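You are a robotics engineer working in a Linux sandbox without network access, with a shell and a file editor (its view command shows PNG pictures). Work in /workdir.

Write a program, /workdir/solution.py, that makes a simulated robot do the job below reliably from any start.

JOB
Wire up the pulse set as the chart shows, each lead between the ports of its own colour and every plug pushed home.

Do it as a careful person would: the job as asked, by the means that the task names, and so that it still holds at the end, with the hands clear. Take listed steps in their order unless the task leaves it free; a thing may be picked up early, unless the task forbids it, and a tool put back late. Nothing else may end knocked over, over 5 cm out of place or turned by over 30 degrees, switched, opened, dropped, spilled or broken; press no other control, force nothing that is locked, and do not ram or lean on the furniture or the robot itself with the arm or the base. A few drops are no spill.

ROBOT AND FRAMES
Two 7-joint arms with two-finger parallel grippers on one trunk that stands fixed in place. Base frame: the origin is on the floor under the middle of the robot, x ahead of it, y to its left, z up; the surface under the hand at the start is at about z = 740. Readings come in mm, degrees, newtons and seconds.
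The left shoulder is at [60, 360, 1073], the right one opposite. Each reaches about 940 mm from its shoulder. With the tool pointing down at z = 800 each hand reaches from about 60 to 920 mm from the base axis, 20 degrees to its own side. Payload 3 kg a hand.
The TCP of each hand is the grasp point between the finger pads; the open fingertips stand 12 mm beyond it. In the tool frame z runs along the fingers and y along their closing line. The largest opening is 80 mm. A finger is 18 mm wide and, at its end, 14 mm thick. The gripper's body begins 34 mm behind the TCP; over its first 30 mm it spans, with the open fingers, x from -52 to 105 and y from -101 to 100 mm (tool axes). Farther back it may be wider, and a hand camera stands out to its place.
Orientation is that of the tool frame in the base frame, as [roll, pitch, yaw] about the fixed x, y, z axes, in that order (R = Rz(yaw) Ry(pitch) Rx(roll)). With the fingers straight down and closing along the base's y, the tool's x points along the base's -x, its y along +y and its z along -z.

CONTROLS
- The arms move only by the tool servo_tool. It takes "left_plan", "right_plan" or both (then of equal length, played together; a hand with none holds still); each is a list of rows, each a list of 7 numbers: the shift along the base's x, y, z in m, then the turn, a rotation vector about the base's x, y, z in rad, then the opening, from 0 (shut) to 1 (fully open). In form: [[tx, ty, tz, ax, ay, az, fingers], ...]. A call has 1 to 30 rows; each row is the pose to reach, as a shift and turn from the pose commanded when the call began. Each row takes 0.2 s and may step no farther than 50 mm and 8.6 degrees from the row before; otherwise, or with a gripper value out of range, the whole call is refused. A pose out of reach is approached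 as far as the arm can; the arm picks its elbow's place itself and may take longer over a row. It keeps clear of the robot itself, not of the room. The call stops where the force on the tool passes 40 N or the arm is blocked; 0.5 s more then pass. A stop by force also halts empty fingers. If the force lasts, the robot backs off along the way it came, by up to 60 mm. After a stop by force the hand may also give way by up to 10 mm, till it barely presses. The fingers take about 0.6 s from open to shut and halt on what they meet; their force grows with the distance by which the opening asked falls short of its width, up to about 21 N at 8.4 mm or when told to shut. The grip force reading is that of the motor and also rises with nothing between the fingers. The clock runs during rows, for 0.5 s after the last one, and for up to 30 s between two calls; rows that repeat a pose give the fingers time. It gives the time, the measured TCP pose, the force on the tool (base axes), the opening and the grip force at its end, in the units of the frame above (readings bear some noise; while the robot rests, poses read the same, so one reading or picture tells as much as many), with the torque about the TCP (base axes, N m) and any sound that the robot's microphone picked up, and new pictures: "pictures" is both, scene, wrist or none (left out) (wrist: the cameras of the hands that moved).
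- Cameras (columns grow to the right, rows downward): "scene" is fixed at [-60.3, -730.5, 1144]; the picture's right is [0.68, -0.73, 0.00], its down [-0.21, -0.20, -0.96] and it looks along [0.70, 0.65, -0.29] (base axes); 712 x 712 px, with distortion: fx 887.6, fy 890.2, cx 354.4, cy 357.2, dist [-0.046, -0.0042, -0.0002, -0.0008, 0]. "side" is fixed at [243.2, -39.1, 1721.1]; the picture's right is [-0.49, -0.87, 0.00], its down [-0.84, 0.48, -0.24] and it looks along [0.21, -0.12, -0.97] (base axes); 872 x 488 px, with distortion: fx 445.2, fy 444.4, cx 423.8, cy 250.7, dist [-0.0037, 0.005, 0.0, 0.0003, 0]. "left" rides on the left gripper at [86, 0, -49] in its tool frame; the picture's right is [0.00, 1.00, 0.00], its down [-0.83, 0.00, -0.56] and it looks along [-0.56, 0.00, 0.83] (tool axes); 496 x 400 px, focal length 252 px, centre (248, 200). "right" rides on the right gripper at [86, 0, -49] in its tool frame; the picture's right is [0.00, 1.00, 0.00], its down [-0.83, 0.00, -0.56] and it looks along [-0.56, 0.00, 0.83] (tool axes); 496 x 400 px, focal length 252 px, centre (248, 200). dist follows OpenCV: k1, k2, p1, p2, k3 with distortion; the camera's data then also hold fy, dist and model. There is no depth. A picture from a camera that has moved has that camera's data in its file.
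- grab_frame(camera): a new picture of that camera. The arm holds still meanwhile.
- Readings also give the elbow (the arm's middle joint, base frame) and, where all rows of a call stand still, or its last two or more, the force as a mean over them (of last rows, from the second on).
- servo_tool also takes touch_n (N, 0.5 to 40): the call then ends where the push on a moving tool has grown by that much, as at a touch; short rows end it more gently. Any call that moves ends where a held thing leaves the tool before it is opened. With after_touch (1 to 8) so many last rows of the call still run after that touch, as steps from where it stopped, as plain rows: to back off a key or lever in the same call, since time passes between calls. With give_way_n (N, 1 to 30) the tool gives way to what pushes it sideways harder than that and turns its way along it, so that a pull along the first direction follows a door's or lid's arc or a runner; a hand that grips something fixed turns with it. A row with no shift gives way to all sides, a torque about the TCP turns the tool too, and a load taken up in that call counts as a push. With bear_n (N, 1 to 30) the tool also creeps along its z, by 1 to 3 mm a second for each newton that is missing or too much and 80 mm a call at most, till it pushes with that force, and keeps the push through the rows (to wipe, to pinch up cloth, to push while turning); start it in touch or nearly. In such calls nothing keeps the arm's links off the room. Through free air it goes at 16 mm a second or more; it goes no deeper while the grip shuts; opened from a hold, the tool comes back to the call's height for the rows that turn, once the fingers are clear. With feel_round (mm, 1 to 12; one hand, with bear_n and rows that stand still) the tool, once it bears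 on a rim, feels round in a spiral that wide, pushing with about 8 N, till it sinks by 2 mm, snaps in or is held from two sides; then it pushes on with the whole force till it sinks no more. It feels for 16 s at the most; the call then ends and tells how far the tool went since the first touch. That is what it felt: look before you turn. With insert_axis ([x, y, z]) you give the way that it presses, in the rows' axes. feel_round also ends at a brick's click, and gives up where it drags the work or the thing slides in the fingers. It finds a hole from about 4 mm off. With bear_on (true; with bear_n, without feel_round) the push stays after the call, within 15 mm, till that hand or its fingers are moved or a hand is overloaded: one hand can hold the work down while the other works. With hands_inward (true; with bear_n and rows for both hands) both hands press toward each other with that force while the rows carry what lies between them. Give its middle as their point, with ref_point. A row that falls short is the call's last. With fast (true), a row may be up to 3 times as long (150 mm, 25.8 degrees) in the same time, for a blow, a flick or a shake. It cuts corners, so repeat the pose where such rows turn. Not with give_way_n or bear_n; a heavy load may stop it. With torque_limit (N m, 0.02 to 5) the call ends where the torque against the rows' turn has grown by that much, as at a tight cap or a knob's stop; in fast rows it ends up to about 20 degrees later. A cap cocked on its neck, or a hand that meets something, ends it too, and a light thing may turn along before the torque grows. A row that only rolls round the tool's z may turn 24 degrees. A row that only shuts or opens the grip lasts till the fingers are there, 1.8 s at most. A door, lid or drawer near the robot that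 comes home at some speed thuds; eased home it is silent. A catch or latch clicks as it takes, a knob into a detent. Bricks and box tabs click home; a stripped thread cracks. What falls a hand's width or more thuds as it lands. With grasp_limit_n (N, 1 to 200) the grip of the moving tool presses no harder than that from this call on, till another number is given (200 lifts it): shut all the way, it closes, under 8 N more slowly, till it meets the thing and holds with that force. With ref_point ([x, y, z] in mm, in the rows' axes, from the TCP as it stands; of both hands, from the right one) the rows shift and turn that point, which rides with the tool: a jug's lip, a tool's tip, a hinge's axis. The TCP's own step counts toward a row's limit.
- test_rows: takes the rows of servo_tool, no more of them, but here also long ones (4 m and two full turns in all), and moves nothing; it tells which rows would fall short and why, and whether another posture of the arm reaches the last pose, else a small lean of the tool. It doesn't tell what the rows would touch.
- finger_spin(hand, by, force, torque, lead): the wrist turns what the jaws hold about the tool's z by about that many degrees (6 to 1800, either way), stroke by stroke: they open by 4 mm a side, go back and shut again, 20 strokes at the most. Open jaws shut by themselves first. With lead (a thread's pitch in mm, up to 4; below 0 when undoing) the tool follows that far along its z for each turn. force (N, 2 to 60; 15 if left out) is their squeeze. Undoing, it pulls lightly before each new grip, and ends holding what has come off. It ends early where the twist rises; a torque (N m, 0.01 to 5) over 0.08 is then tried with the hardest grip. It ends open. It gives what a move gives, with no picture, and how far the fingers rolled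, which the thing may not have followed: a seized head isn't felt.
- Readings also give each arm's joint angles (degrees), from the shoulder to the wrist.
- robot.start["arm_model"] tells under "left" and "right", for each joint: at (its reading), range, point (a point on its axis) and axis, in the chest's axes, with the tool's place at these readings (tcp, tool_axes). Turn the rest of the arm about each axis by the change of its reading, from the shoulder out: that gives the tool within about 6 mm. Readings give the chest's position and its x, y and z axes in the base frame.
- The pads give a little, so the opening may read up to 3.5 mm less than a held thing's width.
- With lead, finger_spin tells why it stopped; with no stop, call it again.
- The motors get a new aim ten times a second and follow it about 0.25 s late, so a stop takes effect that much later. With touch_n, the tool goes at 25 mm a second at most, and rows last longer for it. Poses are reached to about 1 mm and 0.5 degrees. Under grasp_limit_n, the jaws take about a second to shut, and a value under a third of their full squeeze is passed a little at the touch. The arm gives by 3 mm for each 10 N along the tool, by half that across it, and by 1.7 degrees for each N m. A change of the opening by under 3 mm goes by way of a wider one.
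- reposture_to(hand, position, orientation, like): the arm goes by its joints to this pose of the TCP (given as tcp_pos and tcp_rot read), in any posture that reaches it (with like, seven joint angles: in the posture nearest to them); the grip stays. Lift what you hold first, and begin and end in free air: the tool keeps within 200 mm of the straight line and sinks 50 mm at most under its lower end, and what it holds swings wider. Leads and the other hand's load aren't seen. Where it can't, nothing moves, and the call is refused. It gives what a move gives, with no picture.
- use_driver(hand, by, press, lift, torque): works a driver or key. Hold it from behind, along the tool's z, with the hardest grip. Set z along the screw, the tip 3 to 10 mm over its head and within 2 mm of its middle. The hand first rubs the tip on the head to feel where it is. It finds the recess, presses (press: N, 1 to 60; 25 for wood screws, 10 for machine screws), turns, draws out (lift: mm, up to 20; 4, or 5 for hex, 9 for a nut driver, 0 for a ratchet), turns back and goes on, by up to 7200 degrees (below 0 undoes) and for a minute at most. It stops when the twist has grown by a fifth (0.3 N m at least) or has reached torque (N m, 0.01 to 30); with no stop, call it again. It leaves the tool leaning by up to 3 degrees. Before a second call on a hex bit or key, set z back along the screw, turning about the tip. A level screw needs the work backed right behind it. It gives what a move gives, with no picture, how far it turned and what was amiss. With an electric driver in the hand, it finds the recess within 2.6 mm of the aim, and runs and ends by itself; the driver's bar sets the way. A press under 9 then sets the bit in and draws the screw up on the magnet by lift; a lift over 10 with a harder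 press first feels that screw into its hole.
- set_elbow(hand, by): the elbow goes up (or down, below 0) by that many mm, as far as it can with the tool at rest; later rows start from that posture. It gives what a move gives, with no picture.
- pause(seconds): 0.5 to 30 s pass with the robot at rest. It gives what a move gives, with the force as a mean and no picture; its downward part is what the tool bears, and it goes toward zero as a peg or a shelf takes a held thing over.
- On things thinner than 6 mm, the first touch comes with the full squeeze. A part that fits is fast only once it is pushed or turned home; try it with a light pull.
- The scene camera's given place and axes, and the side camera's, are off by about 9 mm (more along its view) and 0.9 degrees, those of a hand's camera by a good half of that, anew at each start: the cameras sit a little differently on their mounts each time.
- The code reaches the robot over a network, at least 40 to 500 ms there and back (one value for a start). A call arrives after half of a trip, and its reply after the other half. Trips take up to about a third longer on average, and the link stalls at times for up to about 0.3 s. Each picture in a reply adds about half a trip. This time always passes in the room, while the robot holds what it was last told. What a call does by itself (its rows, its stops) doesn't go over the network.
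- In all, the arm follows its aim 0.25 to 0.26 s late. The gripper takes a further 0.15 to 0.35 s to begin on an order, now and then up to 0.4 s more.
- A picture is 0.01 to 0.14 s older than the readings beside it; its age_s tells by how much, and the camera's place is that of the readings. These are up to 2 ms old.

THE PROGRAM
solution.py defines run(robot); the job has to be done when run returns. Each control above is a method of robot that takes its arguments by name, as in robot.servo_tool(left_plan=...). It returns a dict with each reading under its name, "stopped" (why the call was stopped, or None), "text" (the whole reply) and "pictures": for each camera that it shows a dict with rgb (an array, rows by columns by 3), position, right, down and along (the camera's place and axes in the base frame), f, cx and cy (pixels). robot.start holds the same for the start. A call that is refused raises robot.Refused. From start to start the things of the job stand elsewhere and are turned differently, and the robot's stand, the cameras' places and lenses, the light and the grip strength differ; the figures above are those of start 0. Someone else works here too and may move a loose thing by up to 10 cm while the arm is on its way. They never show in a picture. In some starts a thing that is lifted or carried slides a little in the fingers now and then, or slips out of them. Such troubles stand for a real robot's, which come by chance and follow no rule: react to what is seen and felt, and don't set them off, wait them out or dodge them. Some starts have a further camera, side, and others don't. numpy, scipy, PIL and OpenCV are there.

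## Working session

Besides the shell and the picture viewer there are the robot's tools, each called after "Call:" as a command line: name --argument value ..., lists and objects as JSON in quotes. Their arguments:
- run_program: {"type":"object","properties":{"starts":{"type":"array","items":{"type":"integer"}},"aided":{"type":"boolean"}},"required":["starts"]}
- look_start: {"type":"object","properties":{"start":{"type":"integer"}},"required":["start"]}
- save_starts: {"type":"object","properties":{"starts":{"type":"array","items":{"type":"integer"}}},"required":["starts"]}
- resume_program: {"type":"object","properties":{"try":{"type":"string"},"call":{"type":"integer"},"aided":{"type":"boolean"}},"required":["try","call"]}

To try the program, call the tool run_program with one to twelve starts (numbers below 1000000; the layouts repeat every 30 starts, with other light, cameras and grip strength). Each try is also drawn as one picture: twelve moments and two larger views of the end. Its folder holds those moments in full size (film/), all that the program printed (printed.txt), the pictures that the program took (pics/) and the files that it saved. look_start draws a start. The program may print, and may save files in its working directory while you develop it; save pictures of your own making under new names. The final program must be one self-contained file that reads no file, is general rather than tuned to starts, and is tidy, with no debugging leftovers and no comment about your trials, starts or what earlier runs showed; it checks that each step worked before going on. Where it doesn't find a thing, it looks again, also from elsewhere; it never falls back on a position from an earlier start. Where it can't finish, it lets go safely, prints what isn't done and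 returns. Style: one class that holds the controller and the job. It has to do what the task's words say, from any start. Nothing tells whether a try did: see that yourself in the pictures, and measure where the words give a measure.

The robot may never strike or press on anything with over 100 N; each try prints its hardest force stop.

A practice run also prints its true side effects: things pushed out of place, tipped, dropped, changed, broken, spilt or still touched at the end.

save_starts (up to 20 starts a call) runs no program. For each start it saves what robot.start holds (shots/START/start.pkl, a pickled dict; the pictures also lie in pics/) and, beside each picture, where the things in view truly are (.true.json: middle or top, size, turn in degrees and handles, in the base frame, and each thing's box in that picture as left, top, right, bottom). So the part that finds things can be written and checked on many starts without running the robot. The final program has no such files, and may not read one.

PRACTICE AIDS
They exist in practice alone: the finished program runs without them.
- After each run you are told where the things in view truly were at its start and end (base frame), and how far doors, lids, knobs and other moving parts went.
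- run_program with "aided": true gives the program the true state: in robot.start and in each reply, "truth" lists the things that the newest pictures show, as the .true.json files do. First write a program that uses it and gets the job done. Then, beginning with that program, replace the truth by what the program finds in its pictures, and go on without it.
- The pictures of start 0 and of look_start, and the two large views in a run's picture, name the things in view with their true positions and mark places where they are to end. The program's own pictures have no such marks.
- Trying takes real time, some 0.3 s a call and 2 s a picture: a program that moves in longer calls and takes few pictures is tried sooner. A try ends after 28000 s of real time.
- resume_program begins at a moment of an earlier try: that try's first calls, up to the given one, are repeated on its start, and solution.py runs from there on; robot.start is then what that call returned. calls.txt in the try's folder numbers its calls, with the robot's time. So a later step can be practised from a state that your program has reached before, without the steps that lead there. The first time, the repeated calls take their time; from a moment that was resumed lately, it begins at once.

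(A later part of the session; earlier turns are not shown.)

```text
truly, at the start (base frame, mm): black lead middle [459.0, 201.0, 743.0]; black plug middle [531.0, 127.0, 746.0], turned -109.0 degrees; black plug middle [562.0, 215.0, 746.0], turned -109.0 degrees; blue lead middle [367.0, 130.0, 742.0]; blue plug middle [541.0, 47.0, 746.0], turned -76.0 degrees; blue plug middle [479.0, 288.0, 746.0], turned -76.0 degrees; orange lead middle [406.0, -138.0, 742.0]; orange plug middle [546.0, -5.0, 746.0], turned -87.0 degrees; orange plug middle [561.0, -254.0, 746.0], turned -87.0 degrees; green lead middle [523.0, -65.0, 743.0]; green plug middle [620.0, -23.0, 746.0], turned -93.0 degrees; green plug middle [615.0, -116.0, 746.0], turned -93.0 degrees; orange palm pad middle [713.0, -236.0, 770.0], turned -96.0 degrees; tone speaker middle [715.0, -131.0, 765.0], turned -84.0 degrees; yellow peg middle [420.0, 441.0, 761.0], turned 90.0 degrees; blue peg middle [380.0, 441.0, 761.0], turned 90.0 degrees
truly, at the end (base frame, mm): black lead middle [560.0, 137.0, 754.0]; black plug middle [667.0, 102.0, 766.0], turned -95.0 degrees; black plug middle [634.0, 183.0, 766.0], turned -91.0 degrees; blue lead middle [549.0, 186.0, 749.0]; blue plug middle [665.0, 56.0, 766.0], turned -96.0 degrees; blue plug middle [729.0, 302.0, 766.0], turned -81.0 degrees; orange lead middle [500.0, -105.0, 749.0]; orange plug middle [660.0, 10.0, 766.0], turned -96.0 degrees; orange plug middle [637.0, -227.0, 766.0], turned -96.0 degrees; green lead middle [572.0, -90.0, 753.0]; green plug middle [656.0, -35.0, 766.0], turned -96.0 degrees; green plug middle [672.0, -136.0, 766.0], turned -84.0 degrees; white peg middle [420.0, 477.0, 761.0], turned 90.0 degrees; red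 peg middle [420.0, 513.0, 761.0], turned 90.0 degrees; yellow peg middle [420.0, 441.0, 761.0], turned 90.0 degrees; orange peg middle [380.0, 477.0, 761.0], turned 90.0 degrees
                                                                                                                                                                                                                                                                                                                                                                                                                                                                                                                                                                                                                                                                                                                                                                                                                                                                                                                                                                                                                                                                                                                                                                                                                                                                                                                                                                                                                                                                                                                                                                                                                                                                                                                                                                                                                                                                                                                                                                                                                                                                                                                                                                                                                                                                                                             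                                                                                                                                                            
('green', 'box') the plug did not click; CROSSED; ('green', 'controller') something lay on the plug or beside it; END 8 2

start 7102: the program ran to its end; ended at 650 s after 245 calls; force stops 0; side effects: none; picture: runs/049_start7102/film.png
truly, at the start (base frame, mm): black lead middle [353.0, -56.0, 743.0]; black plug middle [455.0, -69.0, 746.0], turned -71.0 degrees; black plug middle [425.0, 18.0, 746.0], turned -71.0 degrees; blue lead middle [429.0, 111.0, 743.0]; blue plug middle [543.0, -18.0, 746.0], turned -105.0 degrees; blue plug middle [606.0, 223.0, 746.0], turned -105.0 degrees; orange lead middle [363.0, -242.0, 742.0]; orange plug middle [503.0, -108.0, 746.0], turned -86.0 degrees; orange plug middle [519.0, -357.0, 746.0], turned -86.0 degrees; green lead middle [412.0, -193.0, 743.0]; green plug middle [509.0, -152.0, 746.0], turned -93.0 degrees; green plug middle [504.0, -245.0, 746.0], turned -93.0 degrees; battery pack middle [670.0, 96.0, 763.0], turned -85.0 degrees; blue palm pad middle [738.0, 220.0, 770.0], turned -76.0 degrees; tone speaker middle [656.0, -235.0, 765.0], turned -92.0 degrees; orange palm pad middle [690.0, -342.0, 770.0], turned -86.0 degrees
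truly, at the end (base frame, mm): black lead middle [510.0, 32.0, 754.0]; black plug middle [602.0, 4.0, 766.0], turned -85.0 degrees; black plug middle [596.0, 88.0, 766.0], turned -85.0 degrees; blue lead middle [486.0, 88.0, 749.0]; blue plug middle [607.0, -41.0, 766.0], turned -88.0 degrees; blue plug middle [664.0, 201.0, 766.0], turned -76.0 degrees; orange lead middle [466.0, -232.0, 749.0]; orange plug middle [609.0, -87.0, 766.0], turned -88.0 degrees; orange plug middle [613.0, -347.0, 766.0], turned -87.0 degrees; green lead middle [512.0, -181.0, 753.0]; green plug middle [611.0, -133.0, 766.0], turned -87.0 degrees; green plug middle [601.0, -233.0, 766.0], turned -92.0 degrees; purple peg middle [370.0, 449.0, 761.0], turned 90.0 degrees; red peg middle [370.0, 413.0, 761.0], turned 90.0 degrees; white peg middle [370.0, 377.0, 761.0], turned 90.0 degrees; bear arm middle [443.0, 400.0, 748.0], turned -86.0 degrees
                                                                                                                                                                                                                                                                                                                                                                                                                                                                                                                                                                                                                                                                                                                                                                                                                                                                                                                                                                                                                                                                                                                                                                                                                                                                                                                                                                                                                                                                                                              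                                                                                                                                                                                                                                                                                                                                                                                                                                                                                                                                                                                                                                                                                                                                                                                                                                                                                                                                                                                                                                                                             
END 8 0
```

```bash
cd /workdir; ls; wc -l dev/a.py dev/b.py; cat dev/b.py
```

```text
__pycache__
dev
pics
runs
shots
solution.py
start0
  421 dev/a.py
  514 dev/b.py
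  935 total


class PulseSet:
    """Moves the arms and does the job. A step that doesn't work out raises RuntimeError and is tried anew."""

    def __init__(self, robot):
        self.robot = robot
        self.now = robot.start
        self.hand = "left"
        self.opening = 80.0
        self.mount = {}
        self.ports = {}
        self.loose = {colour: [] for colour in COLOURS}
        self.seated = set()
        self.setbacks = dict.fromkeys(PORTS, 0)
        self.phantoms = []
        self.held = None
        self.shut_at = None
        self.choosy = True

    # Moving

    def pose(self):
        return np.array(self.now[self.hand + "_tcp_pos"]), turn(*self.now[self.hand + "_tcp_rot"][::-1])

    def force(self):
        return np.array(self.now.get(self.hand + "_mean force", self.now[self.hand + "_wrist_force"]))

    def width(self):
        return self.now[self.hand + "_opening"]

    def stretch(self, hand, point):
        shoulder = self.now["chest position"] + np.array([60, 360 * HANDS[hand], 0]) @ self.now["chest axes"]
        return apart(point, shoulder)

    def move(self, pos=None, rot=None, opening=None, step=30.0, rest=1, pictures="none", **options):
        """Goes straight to a pose, turning the way round that the wrist allows; True if nothing stopped it."""
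        self.opening = self.opening if opening is None else opening
        from_pos, from_rot = self.pose()
        shift = np.zeros(3) if pos is None else pos - from_pos
        rot = from_rot if rot is None else rot
        from_yaw, yaw = (wrap(yaw_of(r), -60 * HANDS[self.hand]) for r in (from_rot, rot))
        swing = np.clip(yaw - from_yaw, -150, 150)
        tilt = Rotation.from_matrix(turn(from_yaw - yaw) @ rot @ from_rot.T).as_rotvec(degrees=True)
        count = int(np.ceil(max(np.linalg.norm(shift) / step, np.hypot(swing, np.linalg.norm(tilt)) / 7, 1)))
        count = min(count, 30 - rest)
        rows = []
        for share in np.minimum(np.arange(1, count + rest + 1) / count, 1):
            spin = Rotation.from_matrix(turn(swing * share)) * Rotation.from_rotvec(tilt * share, degrees=True)
            rows.append(np.r_[shift * share / 1000, spin.as_rotvec(), self.opening / 80].tolist())
        self.now = self.robot.servo_tool(**{self.hand + "_plan": rows}, pictures=pictures, **options)
        if abs(yaw - from_yaw) > 150 and not self.now["stopped"]:
            return self.move(pos, rot, step=step, rest=rest, pictures=pictures, **options)
        return not self.now["stopped"] and "out of reach" not in self.now["text"]

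    def look(self, pos=None, rot=None, **options):
        self.move(pos, rot, rest=2, pictures="wrist", **options)
        return make_view(self.now, self.hand, self.mount.get(self.hand, np.zeros(6)))

    def rise(self, z=CARRY_Z):
        pos = self.pose()[0]
        if pos[2] < z - 5:
            self.move(at_height(pos, z), step=15)

    def ease(self, pos, **options):
        """Goes slowly toward a place, as long as nothing holds the hand back."""
        self.move(pos, step=5, touch_n=2, **options)

    def park(self):
        self.rise(SURVEY_Z)
        self.move(np.array([420, 480 * HANDS[self.hand], TABLE + 220]), upright(0), opening=80)

    def use(self, hand):
        """Makes this the working hand, with the other one out of its way."""
        if hand != self.hand:
            self.park()
            self.hand = hand

    # Finding things

    def lookouts(self):
        """Places to look from, the likeliest first; none is so far ahead that the hand would meet the chart."""
        for x, y in product((450, 530, 610, 690, 370), (100, 290)):
            if not self.ports:
                yield np.array([x, y * HANDS[self.hand], SURVEY_Z])
        for beyond, y, z in chain(product((-35, -130, 20), (100, 290), [SURVEY_Z]),
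                                  product((-25, -80), (-20, 110, 240, 370), [CARRY_Z + 20]),
                                  product((-70, 0, -200), (-20, 195, 400), [SURVEY_Z])):
            if self.ports:
                row = np.median([port.pos[0] for port in self.ports.values()])
                yield np.array([row + beyond, y * HANDS[self.hand], z])

    def calibrate(self):
        """Finds how this hand's camera sits, by looking at some ports from several sides."""
        for lookout in self.lookouts():
            view = self.look(lookout, upright(0, 8), opening=80)
            guess = rough_mount(view)
            ports = find_ports(place_camera(view, guess))
            self.ports.update(ports)
            if len(ports) < 2:
                continue
            port = min(ports.values(), key=lambda ring: self.stretch(self.hand, ring.pos) - 200 * ring.on_grey)
            seen = []
            for swing, back, z in ((0, 80, CARRY_Z + 40), (-35, 25, CARRY_Z), (0, 25, CARRY_Z), (35, 25, CARRY_Z)):
                yaw = port.yaw + swing
                view = self.look(at_height(port.pos - back * heading(yaw), z), upright(yaw))
                seen += find_ports(place_camera(view, guess)).items()
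            seen = [(name, ring) for name, ring in seen
                    if sum(name == other and apart(ring.pos, twin.pos) < 25 for other, twin in seen) > 1]
            if len(seen) >= 7 and len({id(ring.view) for _, ring in seen}) == 4:
                mount, worst = fit_mount(seen, guess)
                print("MOUNT", self.hand, mount.round(2), round(worst, 2), len(seen))  #D
                if worst < 0.4:
                    self.mount[self.hand] = mount
                    return

    def open_ports(self, colour):
        return [name for name in PORTS if name[0] == colour and name not in self.seated]

    def may_be_loose(self, view, plug):
        """False for what is on a box, is a seated plug or its shadow, or has twice turned out to be no plug."""
        for name, port in self.ports.items():
            depth, aside, _ = (plug.pos - port.pos) @ turn(port.yaw)
            if depth > 5 and abs(aside) < 35:
                return False
            for depth, aside, _ in ([plug.pos, at_port_height(view, plug).pos] - port.pos) @ turn(port.yaw):
                if name in self.seated and abs(aside) < 12 and depth > (-27 if plug.score > 0.5 else -55):
                    return False
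        return sum(other.colour == plug.colour and apart(other.pos, plug.pos) < 12 for other in self.phantoms) < 2

    def take_stock(self, view):
        """Updates the known ports and loose plugs from one view."""
        for name, ring in find_ports(view).items():
            old = self.ports.get(name)
            if ring.share > 0.92:
                self.seated.discard(name)
            if name not in self.seated and (not old or ring.distance < 270 or apart(ring.pos, old.pos) > 5):
                self.ports[name] = ring
        for colour in COLOURS:
            if not self.open_ports(colour):
                self.loose[colour] = []
                continue
            found = [plug for plug in find_plugs(view, colour, self.loose[colour]) if self.may_be_loose(view, plug)]
            for old in self.loose[colour]:
                same = [plug for plug in found if apart(old.pos, plug.pos) < 12]
                if same:
                    same[0].score = max(same[0].score, 0.95 * old.score)
                elif not in_plain_sight(view, old.pos + np.outer((-55, 15), old.rot[:, 0]), 15).all():
                    found.append(old)
            self.loose[colour] = sorted(found, key=lambda plug: -plug.score)
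        print("STOCK", {c[:3]: [(*p.pos[:2].round().astype(int).tolist(), round(p.yaw), round(float(p.score), 2)) for p in ps] for c, ps in self.loose.items() if ps}, len(self.ports))  #D

    def knows(self, colour):
        names = self.open_ports(colour)
        return set(names) <= set(self.ports) and sum(plug.score > 0.45 for plug in self.loose[colour]) >= len(names)

    def search(self, colours):
        """Looks from one place after another till the ports and plugs of these colours are known."""
        slant = (0, 20, -20)[sum(self.setbacks.values()) % 3]
        for lookout in self.lookouts():
            if all(map(self.knows, colours)):
                return
            self.take_stock(self.look(lookout, upright(slant, 8), opening=80))

    def look_over(self, spot):
        self.take_stock(self.look(at_height(spot + 10 * X, SURVEY_Z), upright(0, 8), opening=80))

    # Choosing the next plug

    def pairs(self):
        """Loose plugs with the ports that they go to, left to left so that no lead is twisted."""
        for colour in COLOURS:
            plugs = self.loose[colour][:len(self.open_ports(colour))]
            names = [name for name in self.open_ports(colour) if name in self.ports]
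            if len(plugs) == len(names):
                yield from zip(sorted(plugs, key=lambda plug: plug.pos[1]),
                               sorted(names, key=lambda name: self.ports[name].pos[1]))
            elif plugs and names:
                yield min(product(plugs, names), key=lambda pair: apart(pair[0].pos, self.ports[pair[1]].pos))

    def hand_for(self, *places):
        return min(self.mount, key=lambda hand: max(
            680 - 10 * (hand == self.hand), *(self.stretch(hand, place) for place in places)))

    def cost(self, pair):
        """High where the lead would come to lie across plugs that are still to be picked up."""
        plug, name = pair
        port = self.ports[name]
        t = np.linspace(0, 1, 30)[:, None]
        bend, end = port.pos - 110 * heading(port.yaw), plug.pos - 70 * heading(plug.yaw)
        path = (1 - t) ** 2 * port.pos + 2 * t * (1 - t) * bend + t ** 2 * end
        covered = sum((np.exp(-(apart(path, other.pos) / 32) ** 2) * (3 - 2 * t[:, 0])).max()
                      for other, _ in self.pairs() if other is not plug)
        return (covered + 1.5 * self.setbacks[name] + 0.001 * apart(plug.pos, port.pos)
                + 0.4 * (self.hand_for(plug.pos, port.pos) != self.hand) + 0.1 * (name[1] == "controller")
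                - 0.3 * (name[0] in ("black", "green")))

    # Picking up and putting down

    def sight_plug(self, plug):
        """Comes over the plug, following it if it has been moved; returns it as seen from one side, and that view."""
        for side in (1, -1, 1):
            rot = self.grip_for(plug.yaw)
            view = self.look(at_height(plug.pos + rot @ [5, 45 * side, 0], CARRY_Z), upright(yaw_of(rot)), opening=AJAR)
            found = [other for other in find_plugs(view, plug.colour, [plug]) if self.may_be_loose(view, other)
                     and all(apart(other.pos, mate.pos) > 12 for mate in self.loose[plug.colour])]
            if found:
                expected, plug = plug, max(found, key=lambda other: other.score - apart(other.pos, plug.pos) / 200)
                if apart(plug.pos, expected.pos) < 20 and abs(wrap(plug.yaw - expected.yaw)) < 30:
                    return plug, view
        return self.doubt(plug)

    def doubt(self, plug):
        self.phantoms.append(plug)
        raise RuntimeError("no loose plug lies where one was seen")

    def grip_for(self, yaw, *places):
        """The tool's orientation on a plug: reversed if the wrist can't turn so far, leaning to reach far places."""
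        far = any(self.stretch(self.hand, place) > 765 for place in places)
        return upright(yaw + 180 * (wrap(yaw) * HANDS[self.hand] > 85), -12 if far else -6)

    def room(self, point, yaw):
        """How far the open fingers at this place stay from the boxes and the seated plugs."""
        fingers = point + np.array(list(product((-9, 9), range(-28, 29, 7), [0]))) @ turn(yaw).T
        gaps = []
        for name, port in self.ports.items():
            depth, aside, _ = ((fingers - port.pos) @ turn(port.yaw)).T
            gaps.append(np.maximum(-depth, np.abs(aside) - FACE[name[1]]))
            if name in self.seated:
                gaps.append(np.maximum(-depth - 55, np.abs(aside) - BODY[1]))
        return np.min(gaps)

    def pinch(self, target, rot):
        """Feels its way down and shuts the fingers; False if something is in the way."""
        if self.move(target + 6 * UP, rot, step=3, touch_n=4):
            self.move(target, rot, step=1.5, touch_n=4)
        if np.linalg.norm(self.pose()[0] - target) > 3:
            return False
        self.move(opening=0)
        self.shut_at = target
        return True

    def take_hold(self, plug, rot):
        """Grips the plug near its nose and sees how it sits; False if the fingers can't have it by itself."""
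        if not self.pinch(plug.pos + plug.rot @ GRIP, rot):
            return False
        view = self.look()
        self.check_grip()
        pos = (plug.pos - view.pos) @ view.rot * (1, 0, 1)
        self.held = make_plug(plug.colour, pos, rot.T @ plug.rot)
        gripped = refine_plug([view], self.plug_in_hand(), ("x", "y"))
        self.held.pos = pos + np.clip((gripped.pos - view.pos) @ view.rot - pos, -2, 2)
        print("HELD", pos.round(2), self.held.pos.round(2), round(gripped.score, 2))  #D
        is_crossed(view, self.plug_in_hand()) and print("RESULT", "CROSSED")  #D
        return self.width() < 14.5 and not (self.choosy and is_crossed(view, self.plug_in_hand()))

    def pick(self, plug, port):
        """Measures the plug from close by and lifts it; True if it is held level and from behind."""
        plug, far = self.sight_plug(plug)
        rot = self.grip_for(plug.yaw, plug.pos, port.pos)
        if self.room(plug.pos + plug.rot @ GRIP, plug.yaw) < 2:
            views = [far, self.look(at_height(plug.pos, CARRY_Z), rot)]
            plug, seated = (match_plug(views, guess, 5, 7.5) for guess in (plug, at_port_height(far, plug)))
            if plug.score < max(seated.score, 0.25):
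                self.doubt(plug)
            self.tow(plug, port)
            raise RuntimeError("the plug was hemmed in")
        self.move(at_height(plug.pos, CARRY_Z), rot)
        near = self.look(plug.pos + plug.rot @ GRIP + 32 * UP, step=5, touch_n=4)
        plug = refine_plug([far, near], match_plug([far, near], plug, 5, 7.5))
        lying = refine_plug([far, near], plug, ("x", "y", "z", "pitch", "yaw"))
        print("PLUG", plug.pos.round(1), round(plug.yaw, 1), "%.2f %.2f %.2f" % (plug.score, lying.score, likeness(near, lying)), "dz %.1f pitch %.1f" % (lying.pos[2] - REST_Z, np.degrees(lying.rot[2, 0])))  #D
        if likeness(near, lying) < 0.3 or lying.pos[2] > REST_Z + 13:
            self.doubt(plug)
        level = lying.pos[2] + BODY[0] * abs(lying.rot[2, 0]) < REST_Z + 2.5 or lying.score < plug.score + 0.07
        plug = plug if level else lying
        rot = turn(wrap(2 * (plug.yaw - yaw_of(rot))) / 2) @ rot
        if not self.take_hold(plug, rot):
            self.let_go()
            self.tow(plug, port)
            raise RuntimeError("something lay on the plug or beside it")
        self.rise()
        self.check_grip()
        return level and self.held.rot[0, 0] < 0

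    def tow(self, plug, port):
        """Draws a plug back from the boxes by its tail or its cable, wherever the fingers have room."""
        view = self.look(at_height(plug.pos - 30 * heading(plug.yaw), CARRY_Z + 20), self.grip_for(plug.yaw))
        cable = trace_cable(view, plug, 70)
        holds = [(plug.pos - back * plug.rot[:, 0], plug.yaw) for back in (26, 12)]
        holds += zip(cable.points[3::4], cable.yaws[3::4])
        for point, yaw in sorted(holds, key=lambda hold: -min(self.room(*hold), 3))[:4]:
            rot = self.grip_for(yaw)
            self.move(at_height(point, CARRY_Z), rot, opening=20)
            caught = self.pinch(at_height(point, TABLE + 14), rot) and self.move(rest=3) and self.width() > 0.7
            print("TOW", point.round(), round(yaw), round(self.room(point, yaw), 1), caught, self.width())  #D
            if caught:
                self.move(self.pose()[0] + 4 * UP, step=2)
                self.ease(self.pose()[0] - 50 * heading(port.yaw))
            self.let_go()
            if caught:
                return

    def fish(self, name):
        """Draws back the lead that runs toward a port, in case its plug has fallen onto a box or another plug."""
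        port = self.ports[name]
        spot = at_height(port.pos - 70 * heading(port.yaw), REST_Z)
        self.use(self.hand_for(spot))
        view = self.look(at_height(spot - 50 * heading(port.yaw), CARRY_Z + 20), upright(port.yaw), opening=80)
        guesses = [make_plug(name[0], spot + aside * heading(port.yaw + 90), turn(port.yaw + swing))
                   for aside, swing in product(range(-60, 61, 2), (-40, 0, 40))]
        best = max(guesses, key=lambda guess: trace_cable(view, guess, 45).score)
        print("RESULT", "FISH", str(best.pos.round()), round(best.yaw), round(trace_cable(view, best, 45).score, 2))  #D
        if trace_cable(view, best, 45).score > 0.5:
            self.tow(best, port)
            self.look_over(spot)

    def check_grip(self):
        if self.width() < 9:
            raise RuntimeError("the plug is not in the fingers")

    def plug_in_hand(self):
        pos, rot = self.pose()
        return make_plug(self.held.colour, pos + rot @ self.held.pos, rot @ self.held.rot)

    def tool_for(self, pos, yaw):
        """The tool's pose that brings the held plug level to this place and yaw."""
        rot = turn(yaw) @ self.held.rot.T
        return pos - rot @ self.held.pos, rot

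    def put_down(self, port):
        """Lays the held plug on bare table in front of its port, pointing at it."""
        others = [plug.pos for plugs in self.loose.values() for plug in plugs]
        spots = [at_height(port.pos + turn(port.yaw) @ (-back, aside, 0), REST_Z)
                 for back, aside in ((80, 0), (105, 22), (105, -22), (130, 0), (60, 0), (150, 35), (150, -35))]
        spots.sort(key=lambda spot: sum(apart(spot, other) < 50 for other in others))
        for spot in spots[:4]:
            pos, rot = self.tool_for(spot, port.yaw)
            self.rise()
            self.move(at_height(pos, CARRY_Z), rot, step=20)
            if self.move(pos + 7 * UP, step=5, touch_n=3) and self.move(pos + UP, step=1, touch_n=2):
                break
        self.let_go()

    def let_go(self):
        """Opens the fingers and takes them back to above where they shut, so that a lead caught there slips off."""
        self.move(opening=AJAR)
        self.rise()
        if self.shut_at is not None:
            self.ease(at_height(self.shut_at, CARRY_Z), opening=80)
        self.held = self.shut_at = None

    # Plugging in

    def sight_port(self, name):
        """Carries the plug to just beside the port, from where the camera sees past it, and finds the port anew."""
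        port = self.ports[name]
        side = np.copysign(1, (self.pose()[0] - port.pos) @ heading(port.yaw + 90))
        for back, aside, up in ((35, 40, 0), (35, -40, 0), (70, 55, 55), (70, -55, 55), (130, 60, 70), (10, -60, 40)):
            pos = at_height(port.pos + turn(port.yaw) @ (-back, side * aside, 0), CARRY_Z + up)
            found = find_ports(self.look(pos, upright(port.yaw), step=20))
            self.check_grip()
            if name in found:
                self.ports[name] = found[name]
                return found[name]
        del self.ports[name]
        raise RuntimeError("the port is not where it was seen")

    def before(self, port, gap):
        """The tool's pose with the pin's tip so far in front of the port."""
        return self.tool_for(port.pos - (gap + PIN[self.held.colour] + BODY[0]) * heading(port.yaw), port.yaw)

    def tip_from(self, port):
        """Where the pin's tip is: into the port, to its left and above it."""
        plug = self.plug_in_hand()
        return (plug.pos + (PIN[plug.colour] + BODY[0]) * plug.rot[:, 0] - port.pos) @ turn(port.yaw)

    def line_up(self, name):
        """Brings the pin to just in front of the hole, measuring the port on the way."""
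        port = self.sight_port(name)
        pos, rot = self.before(port, 32)
        self.move(at_height(pos, CARRY_Z), rot, step=20)
        view = self.look(pos, rot, step=5, touch_n=4)
        self.check_grip()
        if self.choosy and has_slid(view, self.plug_in_hand()):
            raise RuntimeError("the plug has slid in the fingers")
        shift = ring_shift(view, port, np.arange(-12, 12.1, 0.75), np.arange(-8, 8.1, 0.5))
        ring = fit_ring(view, port.pos + shift, port.yaw, port.on_grey, free_yaw=False)
        print("RING", shift.round(1), ring and (((ring.pos - port.pos) @ turn(port.yaw)).round(2), round(ring.yaw, 1), round(ring.share, 2)))  #D
        if self.now["stopped"] or not ring or ring.share < 0.55:
            raise RuntimeError("the port is not clear in front of the plug")
        port = self.ports[name] = ring
        for gap in (18, 11, 7, 4.5, 3, 2.5, 2.5):
            self.move(*self.before(port, gap), step=2)
            print("GAP", self.tip_from(port).round(2))  #D
            if gap < 4 and np.linalg.norm(self.tip_from(port)[1:]) < 0.5:
                break
        return port

    def sunk(self):
        """How far the held plug's middle is below the ports."""
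        return PORT_Z - self.plug_in_hand().pos[2]

    def push_home(self, port):
        """Pushes on past the click. Bearing down gives the loose box a footing; dipping the nose avoids a jam."""
        pos, level = self.before(port, -3.5)
        self.move(pos - 0.3 * UP, level, step=1)
        print("ENTER", self.tip_from(port).round(2))  #D
        dipped = 0.0
        for load in LOADS:
            self.check_grip()
            pos, rot = self.pose()
            dip = np.clip(1.5 + 2 * self.sunk(), 0, min(4, 6 - dipped))
            dipped += dip
            rot = Rotation.from_rotvec(dip * heading(port.yaw + 90), degrees=True).as_matrix() @ rot
            self.move(pos + 3.5 * heading(port.yaw), rot, step=0.5, rest=3, bear_n=load)
            print("PUSH", load, self.tip_from(port).round(2), "sunk %.1f dipped %.1f" % (self.sunk(), dipped), "SNAP" * ("snap" in self.now["text"]))  #D
            if "snap" in self.now["text"]:
                self.move(self.pose()[0] + 3 * heading(port.yaw), step=0.5, rest=3, bear_n=load + 1)
                return
            if self.sunk() > 3 or self.tip_from(port)[0] > PIN[self.held.colour] + 8:
                break
        raise RuntimeError("the plug did not click")

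    def plug_in(self, name):
        self.push_home(self.line_up(name))
        self.seated.add(name)
        self.move(self.pose()[0] + GIVE * self.force(), step=1)
        self.let_go()

    def connect(self, plug, name):
        port = self.ports[name]
        self.use(self.hand_for(plug.pos, port.pos))
        self.choosy = self.setbacks[name] < PATIENCE / 2
        self.loose[plug.colour] = [other for other in self.loose[plug.colour] if other is not plug]
        print("CONNECT", name, self.hand, plug.pos.round(), round(plug.yaw), port.pos.round(), round(port.yaw))  #D
        try:
            if not self.pick(plug, port):
                raise RuntimeError("the plug has to be gripped anew")
            self.plug_in(name)
            print("RESULT", name, "ok")  #D
        except (RuntimeError, self.robot.Refused) as trouble:
            print(f"{name[0]} lead, {name[1]} end: {trouble}")
            print("RESULT", name, trouble)  #D
            self.setbacks[name] += 1
            self.back_out(self.ports.get(name, port))
        if self.open_ports(plug.colour):
            self.look_over(np.mean([other.pos for other in self.loose[plug.colour][:1] + [plug]], axis=0))

    def back_out(self, port):
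        """Frees the hand after a setback, laying down what it holds."""
        if not self.held or self.width() < 2:
            return self.let_go()
        depth, aside, _ = self.tip_from(port)
        if depth > -2 and abs(aside) < 10 and self.sunk() > -10:
            self.move(self.pose()[0] - (depth + 10) * heading(port.yaw), step=1.5, bear_n=6)
        self.put_down(port)

    def next_pair(self):
        """The plug and port to do next, searching again if none is known."""
        def choices():
            return [pair for pair in self.pairs() if self.setbacks[pair[1]] < PATIENCE]

        def at_a_loss():
            return not any(self.knows(colour) for _, (colour, _) in choices())

        for hand in sorted(self.mount, key=lambda hand: hand != self.hand):
            if at_a_loss():
                self.use(hand)
                self.search(COLOURS)
        for name in 2 * sorted(set(self.ports) - self.seated):
            if at_a_loss() and 0 < self.setbacks[name] < PATIENCE:
                self.fish(name)
        return min(choices(), key=lambda pair: self.cost(pair) + 10 * (not self.knows(pair[1][0])), default=None)

    def inspect(self):
        """Looks along the boxes; a port that shows empty no longer counts as seated."""
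        places = sorted((port.pos for port in self.ports.values()), key=lambda pos: -pos[1] * HANDS[self.hand])
        for group in (places[:3], places[3:5], places[5:]):
            spot = np.mean(group, axis=0) - 70 * X
            self.use(self.hand_for(spot))
            self.look_over(spot)

    def wire_up(self):
        self.use("right")
        self.park()
        for hand, colours in (("right", ("orange", "green")), ("left", ("black", "blue"))):
            self.use(hand)
            self.calibrate()
            self.search(colours)
        if not self.mount:
            raise RuntimeError("the ports were not found")
        for _ in range(5 * len(PORTS)):
            pair = len(self.seated) < len(PORTS) and self.next_pair()
            if not pair:
                return
            self.connect(*pair)
            if len(self.seated) == len(PORTS):
                self.inspect()

    def run(self):
        try:
            self.wire_up()
            self.park()
        except (RuntimeError, self.robot.Refused) as trouble:
            print(f"Giving up: {trouble}")
            self.let_go()
        for colour, end in sorted(set(PORTS) - self.seated):
            print(f"Not done: the {colour} lead is not plugged in at its {end} end")
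        print("END", len(self.seated), sum(self.setbacks.values()))  #D


def run(robot):
    PulseSet(robot).run()
```

```bash
cd /workdir; cat dev/a.py
```

```text
"""Wires up the pulse set: four leads, eight plugs, each pushed in till it clicks.

All is found with the hand cameras. Lengths are in mm and angles in degrees, in the base frame.
A port is named (colour, "controller") or (colour, "box"); the yaw of a port or a plug is the way that the pin points.
"""
from itertools import chain, product
from types import SimpleNamespace

import cv2
import numpy as np
from scipy import ndimage
from scipy.optimize import least_squares, minimize
from scipy.spatial.transform import Rotation

HANDS = {"left": 1, "right": -1}
COLOURS = ("black", "blue", "orange", "green")
PORTS = list(product(COLOURS, ("box", "controller")))
CHANNEL = {"orange": 0, "green": 1, "blue": 2}
X, Y, UP = np.eye(3)

TABLE = 740.0
PORT_Z = TABLE + 26.0
REST_Z = TABLE + 6.5
CARRY_Z = TABLE + 80.0
SURVEY_Z = TABLE + 150.0

RING = 9.05
DISC = 8.4
FACE = {"box": 41.0, "controller": 24.0}
BODY = np.array([15.0, 6.5, 6.5])
ROUNDING = 2.4
CORNERS = np.array(list(product((-1, 1), repeat=3))) * (BODY - ROUNDING)
TAIL = ((-21.0, 3.7), (-23.5, 3.3), (-26.0, 2.9), (-31.0, 2.0))
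PIN = {"black": 10.0, "blue": 14.0, "orange": 14.0, "green": 14.0}
GRIP = np.array([3.0, 0.0, 10.5])
AJAR = 24.0
LOADS = (4.0, 6.0, 7.5, 8.5, 9.5, 10.5, 11.5, 12.5)
PATIENCE = 8

FINGERS_DOWN = np.diag([-1.0, 1.0, -1.0])
CAMERA_PLACE = np.array([86.0, 0.0, -49.0])
CAMERA_AXES = Rotation.from_matrix([[0, -0.8268, -0.5625], [1, 0, 0], [0, -0.5625, 0.8268]]).as_matrix()
FINGER_ROW = 272
GIVE = np.array([0.2, 0.2, 0.3])


# Geometry

def turn(yaw, pitch=0.0, roll=0.0):
    return Rotation.from_euler("xyz", [roll, pitch, yaw], degrees=True).as_matrix()


def upright(yaw, pitch=0.0):
    return turn(yaw, pitch) @ FINGERS_DOWN


def heading(yaw):
    return np.array([np.cos(np.radians(yaw)), np.sin(np.radians(yaw)), 0.0])


def yaw_of(rot):
    return np.degrees(np.arctan2(-rot[0, 1], rot[1, 1]))


def wrap(angle, middle=0.0):
    return (angle - middle + 180.0) % 360.0 - 180.0 + middle


def unit(vector):
    return vector / np.linalg.norm(vector, axis=-1, keepdims=True)


def at_height(point, z):
    return np.array([point[0], point[1], z])


def apart(one, other):
    """The distance as seen from above."""
    return np.linalg.norm((one - other)[..., :2], axis=-1)


# Pictures

def make_view(reply, hand, mount):
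    """A hand camera's picture, white-balanced on the grey table, with the pose that it was taken from."""
    picture = reply["pictures"][hand]
    rgb = picture["rgb"].astype(np.float32) + 2.0
    tint = (rgb / rgb.mean(axis=2, keepdims=True))[::4, ::4].reshape(-1, 3)
    spread = np.ptp(tint, axis=1)
    rgb /= np.median(tint[spread <= max(0.4, np.percentile(spread, 20))], axis=0)
    view = SimpleNamespace(
        rgb=rgb, log=np.log(rgb), inks={}, f=picture["f"], centre=np.array([picture["cx"], picture["cy"]]) - 0.5,
        pos=np.array(reply[hand + "_tcp_pos"]), rot=turn(*reply[hand + "_tcp_rot"][::-1]))
    return place_camera(view, mount)


def place_camera(view, mount):
    view.eye = view.pos + view.rot @ (CAMERA_PLACE + mount[:3])
    view.axes = view.rot @ CAMERA_AXES @ Rotation.from_rotvec(mount[3:6], degrees=True).as_matrix()
    return view


def project(view, points):
    local = (points - view.eye) @ view.axes
    return local[..., :2] / np.maximum(local[..., 2:], 1.0) * view.f + view.centre


def rays(view, pixels):
    flat = (pixels - view.centre) / view.f
    return np.concatenate([flat, np.ones_like(flat[..., :1])], axis=-1) @ view.axes.T


def on_plane(view, pixels, point, normal):
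    ray = rays(view, pixels)
    return view.eye + ray * ((point - view.eye) @ normal / (ray @ normal))[..., None]


def in_picture(view, pixels, margin=2):
    return np.all(np.abs(pixels - view.centre) < view.centre - margin, axis=-1)


def in_plain_sight(view, points, margin=2):
    pixels = project(view, points)
    near = np.linalg.norm(points - view.eye, axis=-1) < 340
    return in_picture(view, pixels, margin) & (pixels[..., 1] < FINGER_ROW - margin) & near


def sample(image, pixels):
    grid = pixels.reshape(-1, *pixels.shape[-2:]).astype(np.float32)
    values = cv2.remap(image, grid, None, cv2.INTER_LINEAR, borderMode=cv2.BORDER_REPLICATE)
    return values.reshape(pixels.shape[:-1] + image.shape[2:])


def tones(view, points):
    """The log colours at some points, damped where it is dark and a camera's tinge would count too much."""
    return np.log(sample(view.rgb, project(view, points)) + 10.0)


def purity(log, colour):
    k = CHANNEL[colour]
    return log[..., k] - np.maximum(log[..., k - 1], log[..., k - 2])


def hue_of(log):
    """The lead colour of some pixels; any grey counts as black."""
    strength, colour = max((np.percentile(purity(log, c), 30), c) for c in CHANNEL)
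    if strength > 0.18:
        return colour
    return "black" if np.ptp(np.median(log - log.mean(axis=1, keepdims=True), axis=0)) < 0.4 else None


# Ports: a coloured disc in a white ring, on an upright face

def spokes(yaw, count):
    angle = np.linspace(0, 2 * np.pi, count, endpoint=False)[:, None]
    return np.cos(angle) * heading(yaw + 90) + np.sin(angle) * UP


def ring_candidates(view):
    """Places at port height where something light surrounds something darker."""
    white = cv2.GaussianBlur(view.log.min(axis=2), (0, 0), 0.6)
    grid = np.dstack(np.meshgrid(*map(np.arange, white.shape[::-1]))).astype(np.float32)
    slope = -unit(rays(view, grid))[..., 2]
    centres = on_plane(view, grid, PORT_Z * UP, UP)
    usable = (slope > 0.15) & (slope < 0.9) & (np.linalg.norm(centres - view.eye, axis=2) < 330)
    step = [(project(view, centres + axis) - grid).astype(np.float32) for axis in np.eye(3)]
    yaws = np.arange(-60, 61, 15)
    scores = []
    for yaw in yaws:
        ridge = []
        for spoke in spokes(yaw, 12).astype(np.float32):
            along = sum(s * k for s, k in zip(step, spoke))
            ridge.append(np.tanh(1.5 * (sample(white, grid + along * 9.2) - sample(white, grid + along * 6.5))))
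        scores.append(np.mean(ridge, axis=0) - np.std(ridge, axis=0))
    best = np.where(usable, np.max(scores, axis=0), -1)
    which = np.argmax(scores, axis=0)
    peaks = np.argwhere((best > 0.08) & (best == ndimage.maximum_filter(best, 11)))
    peaks = sorted(map(tuple, peaks), key=lambda p: -best[p])[:20]
    return [(centres[p], float(yaws[which[p]])) for p in peaks]


def ring_radii(view, pixels, centre, yaw):
    return np.linalg.norm(on_plane(view, pixels, centre, heading(yaw)) - centre, axis=1)


def fit_ring(view, centre, yaw, on_grey=None, free_yaw=True):
    """Fits the white ring, or on the light controller the disc's edge; share is the part of it that was seen."""
    white = view.rgb.min(axis=2)
    first = yaw
    for reach in (2.4, 1.6, 1.3):
        directions = spokes(yaw, 48)
        inner, line, outer = (sample(white, project(view, centre + directions * r)) for r in (6.0, RING, 12.0))
        if on_grey is None:
            on_grey = np.median(outer / inner) > max(1.3, np.median(line / outer))
        radius = DISC if on_grey else RING
        radii = radius + np.arange(-reach, reach + 0.01, 0.05)
        grid = project(view, centre + directions[:, None] * radii[:, None])
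        shades = sample(white, grid)
        peak = ndimage.gaussian_filter1d(shades, 6, axis=1, order=int(on_grey), mode="nearest").argmax(axis=1)
        pixels = grid[np.arange(len(peak)), peak]
        good = (peak > 2) & (peak < len(radii) - 3) & (shades.max(axis=1) > 1.2 * inner) & in_picture(view, pixels)
        if good.sum() < 9:
            return None
        pixels = pixels[good]

        def misfit(q):
            seen = ring_radii(view, pixels, at_height(q, PORT_Z), first + free_yaw * q[2])
            return np.r_[seen - radius - q[3], 0.015 * q[2], 1.5 * q[3]]

        fit = least_squares(misfit, [centre[0], centre[1], yaw - first, 0.0], loss="cauchy", f_scale=0.3)
        centre, yaw = at_height(fit.x, PORT_Z), first + free_yaw * fit.x[2]
    distance = np.linalg.norm(centre - view.eye)
    close = np.abs(fit.fun[:-2]) < 0.0028 * distance
    return SimpleNamespace(pos=centre, yaw=yaw, pixels=pixels[close], share=close.sum() / 48, on_grey=on_grey,
                           distance=distance, swell=fit.x[3], radius=radius, view=view)


def name_ring(view, ring):
    """Which port this is, if it has the light collar of an empty hole and sits on a face that suits it."""
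    directions = spokes(ring.yaw, 24)
    circles = [tones(view, ring.pos + directions * radius) for radius in (2.9, 6.0, RING)]
    circles.append(tones(view, ring.pos + directions[directions[:, 2] < 0.6] * 12.5))
    colour, around = hue_of(circles[1]), hue_of(circles[3])
    collar, disc, line, face = (log.min(axis=1) for log in circles)
    if colour is None or np.percentile(collar - disc, 25) + min(np.median(line) - np.median(face), 0.2) < 0.1:
        return None
    contrast = np.median(face) - np.median(disc)
    if ring.on_grey:
        return (colour, "controller") if around == "black" and contrast > 0.33 else None
    return (colour, "box") if around == colour and abs(contrast) < 0.7 else None


def find_ports(view):
    """The empty ports in a view, by name."""
    found = {}
    for centre, yaw in ring_candidates(view):
        ring = fit_ring(view, centre, yaw)
        if ring and ring.share > 0.72 + ring.distance / 1800 and abs(ring.swell) < 1.1:
            name = name_ring(view, ring)
            if name:
                found.setdefault(name, ring)
    return found


def ring_shift(view, port, along, across):
    """Which of these shifts of a port best explains its ring."""
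    white = cv2.GaussianBlur(view.log.min(axis=2), (0, 0), 0.7)
    directions = spokes(port.yaw, 36)
    shifts = np.array(list(product(along, across, [0.0]))) @ turn(port.yaw).T
    inner, line = (sample(white, project(view, port.pos + shifts[:, None] + directions * r)) for r in (7.4, RING))
    return shifts[np.tanh(2 * (line - inner)).mean(axis=1).argmax()]


def rough_mount(view):
    """A first guess of how far forward the camera sits: about where it finds the most ports."""
    mounts = np.outer(np.arange(-36, 37, 9), np.r_[CAMERA_AXES[:, 2], 0, 0, 0])
    counts = np.array([len(find_ports(place_camera(view, mount))) for mount in mounts])
    return np.average(mounts, axis=0, weights=counts ** 2 + 0.001)


def fit_mount(sightings, guess):
    """How the camera sits on its mount, from rings seen in several poses, and how far the worst of them is off."""
    names = sorted({name for name, _ in sightings})
    first = [next([*r.pos[:2], r.yaw] for n, r in sightings if n == name) for name in names]

    def misfits(q):
        out = []
        for name, ring in sightings:
            x, y, yaw = q[6:].reshape(-1, 3)[names.index(name)]
            off = ring_radii(place_camera(ring.view, q), ring.pixels, np.array([x, y, PORT_Z]), yaw) - ring.radius
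            out.append((off - 0.7 * off.mean()) * 150 / ring.distance)
        return out

    fit = least_squares(lambda q: np.concatenate([*misfits(q), q[:3] / 8, q[3:6] / 0.8]),
                        np.r_[guess, np.ravel(first)], loss="soft_l1", f_scale=0.3)
    return fit.x[:6], max(np.sqrt(np.mean(m ** 2)) for m in misfits(fit.x))


# Plugs: a rounded block with a tapered tail and a cable; its x runs toward the pin

def make_plug(colour, pos, rot, score=0.0):
    return SimpleNamespace(colour=colour, pos=pos, rot=rot, yaw=yaw_of(rot), score=score)


def at_port_height(view, plug):
    """The plug that would look the same from there if it sat in a port."""
    return make_plug(plug.colour, on_plane(view, project(view, plug.pos), PORT_Z * UP, UP), plug.rot)


def ink_of(view, colour):
    """How much each pixel has of a lead's colour, and the structure tensor of the fine detail in that."""
    if colour not in view.inks:
        log = cv2.GaussianBlur(view.log, (0, 0), 0.7)
        ink = -3 * log.max(axis=2) if colour == "black" else 5 * purity(log, colour)
        down, right = np.gradient(ink - cv2.GaussianBlur(ink, (0, 0), 1.5))
        grain = cv2.GaussianBlur(np.dstack([right * right, right * down, down * down]), (0, 0), 1.0)
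        view.inks[colour] = ink, grain
    return view.inks[colour]


def outline(view, plug):
    """Points on the plug's outline, their outward normals and the part that each belongs to."""
    eye = (view.eye - plug.pos) @ plug.rot
    sight = unit(-eye)
    across = unit(np.cross(sight, X))
    ahead = np.cross(across, sight)
    spread = (CORNERS - eye) / ((CORNERS - eye) @ sight)[:, None]
    marks = []
    for side in (-1, 1):
        for part, angle in (("nose", 2), ("nose", 10), ("nose", 40), ("shoulder", 125), ("shoulder", 145)):
            normal = ahead * np.cos(np.radians(angle)) + side * across * np.sin(np.radians(angle))
            marks.append((part, CORNERS[np.argmax(spread @ normal)] + ROUNDING * normal, normal))
        normals = side * unit(np.cross(CORNERS - eye, X))
        k = np.argmin(normals @ sight)
        for x in np.linspace(-11, 11, 6):
            marks.append((f"side{side}", [x, *CORNERS[k, 1:]] + ROUNDING * normals[k], normals[k]))
        marks += [(f"tail{side}", x * X + radius * side * across, side * across) for x, radius in TAIL]
    parts, points, normals = map(np.array, zip(*marks))
    return plug.pos + points @ plug.rot.T, normals @ plug.rot.T, parts


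def likeness(view, plug, slides=0.0, enough=2.0):
    """Up to 1: how well all parts of the outline, slid by so many pixels, lie on sharp steps of ink."""
    ink, grain = ink_of(view, plug.colour)
    points, normals, parts = outline(view, plug)
    sheen = 0.3 if plug.colour == "black" else 0.0
    inner, rim, outer = (project(view, points + normals * (gap - sheen)) for gap in (-1.1, 0, 1.1))
    step = sample(ink, inner + slides) - sample(ink, outer + slides)
    a, b = unit(outer - inner).T
    tensor = sample(grain, rim + slides)
    across, along = (np.sqrt(np.abs((tensor * np.c_[p * p, 2 * p * q, q * q]).sum(axis=-1)))
                     for p, q in ((a, b), (-b, a)))
    marks = sum(sign / np.hypot(enough, sign) for sign in (step, 20 * (across - along))) / 2
    marks *= in_picture(view, rim + slides)
    each = np.sort([marks[..., parts == part].mean(axis=-1) for part in set(parts)], axis=0)
    return (each.mean(axis=0) + each[:3].mean(axis=0)) / 2


def match_plug(views, plug, reach=10.0, swing=180.0):
    """The best coarse match within so far of the plug's place and yaw."""
    span = np.arange(-reach, reach + 0.01, 1.25)
    shifts = np.array(list(product(span, span, [0.0])))
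    slides = [(project(view, plug.pos + shifts) - project(view, plug.pos))[:, None] for view in views]
    matches = []
    for yaw in plug.yaw + np.arange(-swing, swing + 0.01, 7.5):
        turned = make_plug(plug.colour, plug.pos, turn(yaw))
        scores = np.mean([likeness(view, turned, slide) for view, slide in zip(views, slides)], axis=0)
        matches.append(make_plug(plug.colour, plug.pos + shifts[scores.argmax()], turned.rot, scores.max()))
    return max(matches, key=lambda match: match.score)


def refine_plug(views, plug, free=("x", "y", "yaw")):
    """The best fine match, changing only these of x, y, z, pitch and yaw, in the plug's own axes."""
    def moved(values):
        x, y, z, pitch, yaw = (dict(zip(free, values)).get(axis, 0.0) for axis in ("x", "y", "z", "pitch", "yaw"))
        return make_plug(plug.colour, plug.pos + plug.rot @ [x, y, z], plug.rot @ turn(3 * yaw, 3 * pitch))

    fit = minimize(lambda values: -sum(likeness(view, moved(values), enough=8.0) for view in views),
                   np.zeros(len(free)), method="Nelder-Mead",
                   options={"initial_simplex": np.eye(len(free) + 1, len(free)), "xatol": 0.05, "fatol": 0.01})
    best = moved(fit.x)
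    best.score = np.mean([likeness(view, best) for view in views])
    return best


def is_crossed(view, plug):
    """Whether another lead runs over the gripped part of the plug."""
    top = np.array(list(product(range(-8, 14), range(-4, 5), [BODY[2]])))
    log = tones(view, plug.pos + top @ plug.rot.T)
    foreign = np.any([purity(log, colour) > 0.25 for colour in CHANNEL if colour != plug.colour], axis=0)
    if plug.colour in CHANNEL:
        foreign |= (purity(log, plug.colour) < 0.12) & (log.max(axis=1) < np.median(log.max(axis=1)))
    return foreign.mean() > 0.07


def has_slid(view, plug):
    """Whether the held plug is clearly seen elsewhere than it should be."""
    seen = refine_plug([view], match_plug([view], plug, 5, 0), ("x", "y"))
    return apart(seen.pos, plug.pos) > 2.5 and seen.score > likeness(view, plug) + 0.1


def trace_cable(view, plug, length):
    """The arc from the plug's tail that best follows a thin line of its colour, and how clearly it does, up to 1."""
    run = np.arange(3.0, length, 3.0)
    yaws = plug.yaw + np.array([kink + bend * run for kink, bend in product(range(-20, 21, 5), np.arange(-8, 9) / 5)])
    ahead = np.dstack([np.cos(np.radians(yaws)), np.sin(np.radians(yaws)), np.zeros_like(yaws)])
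    paths = plug.pos - 27 * plug.rot[:, 0] - 3 * np.cumsum(ahead, axis=1)
    left, middle, right = (sample(ink_of(view, plug.colour)[0], project(view, paths + gap * np.cross(UP, ahead)))
                           for gap in (-3.5, 0, 3.5))
    scores = np.tanh(np.maximum(middle - np.maximum(left, right), 0)).mean(axis=1)
    return SimpleNamespace(points=paths[scores.argmax()], yaws=yaws[scores.argmax()], score=scores.max())


def blobs(view, colour):
    """Places on the table with a lump of this colour, thicker than a cable and narrower than a box."""
    span = np.arange(-330, 330, 1.5)
    table = on_plane(view, view.centre, REST_Z * UP, UP) + span[:, None, None] * X + span[:, None] * Y
    flat = sample(ink_of(view, colour)[0], project(view, table))
    thick, wide = (cv2.morphologyEx(flat, cv2.MORPH_OPEN, cv2.getStructuringElement(cv2.MORPH_ELLIPSE, (n, n)))
                   for n in (7, 23))
    lumps = cv2.GaussianBlur(thick - wide, (0, 0), 4) * in_plain_sight(view, table)
    peaks = np.argwhere((lumps > 0.15) & (lumps == ndimage.maximum_filter(lumps, 9)))
    return [table[p] for p in sorted(map(tuple, peaks), key=lambda p: -lumps[p])[:20]]


def find_plugs(view, colour, expected):
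    """What looks like a plug of this colour on the table, the likeliest first."""
    def has_colour(spot):
        return hue_of(tones(view, spot + 2 * np.sign(CORNERS))) == colour

    found = []
    spots = [plug.pos for plug in expected if in_plain_sight(view, plug.pos)] + blobs(view, colour)
    for spot in filter(has_colour, spots):
        plug = match_plug([view], make_plug(colour, spot, turn(0)))
        if plug.score > 0.28 and has_colour(plug.pos):
            plug = refine_plug([view], plug)
            plug.score *= 0.3 + 0.7 * trace_cable(view, plug, 30).score
            if plug.score > 0.3:
                found.append(plug)
    found.sort(key=lambda plug: -plug.score)
    return [plug for k, plug in enumerate(found) if all(apart(plug.pos, other.pos) > 12 for other in found[:k])]
```

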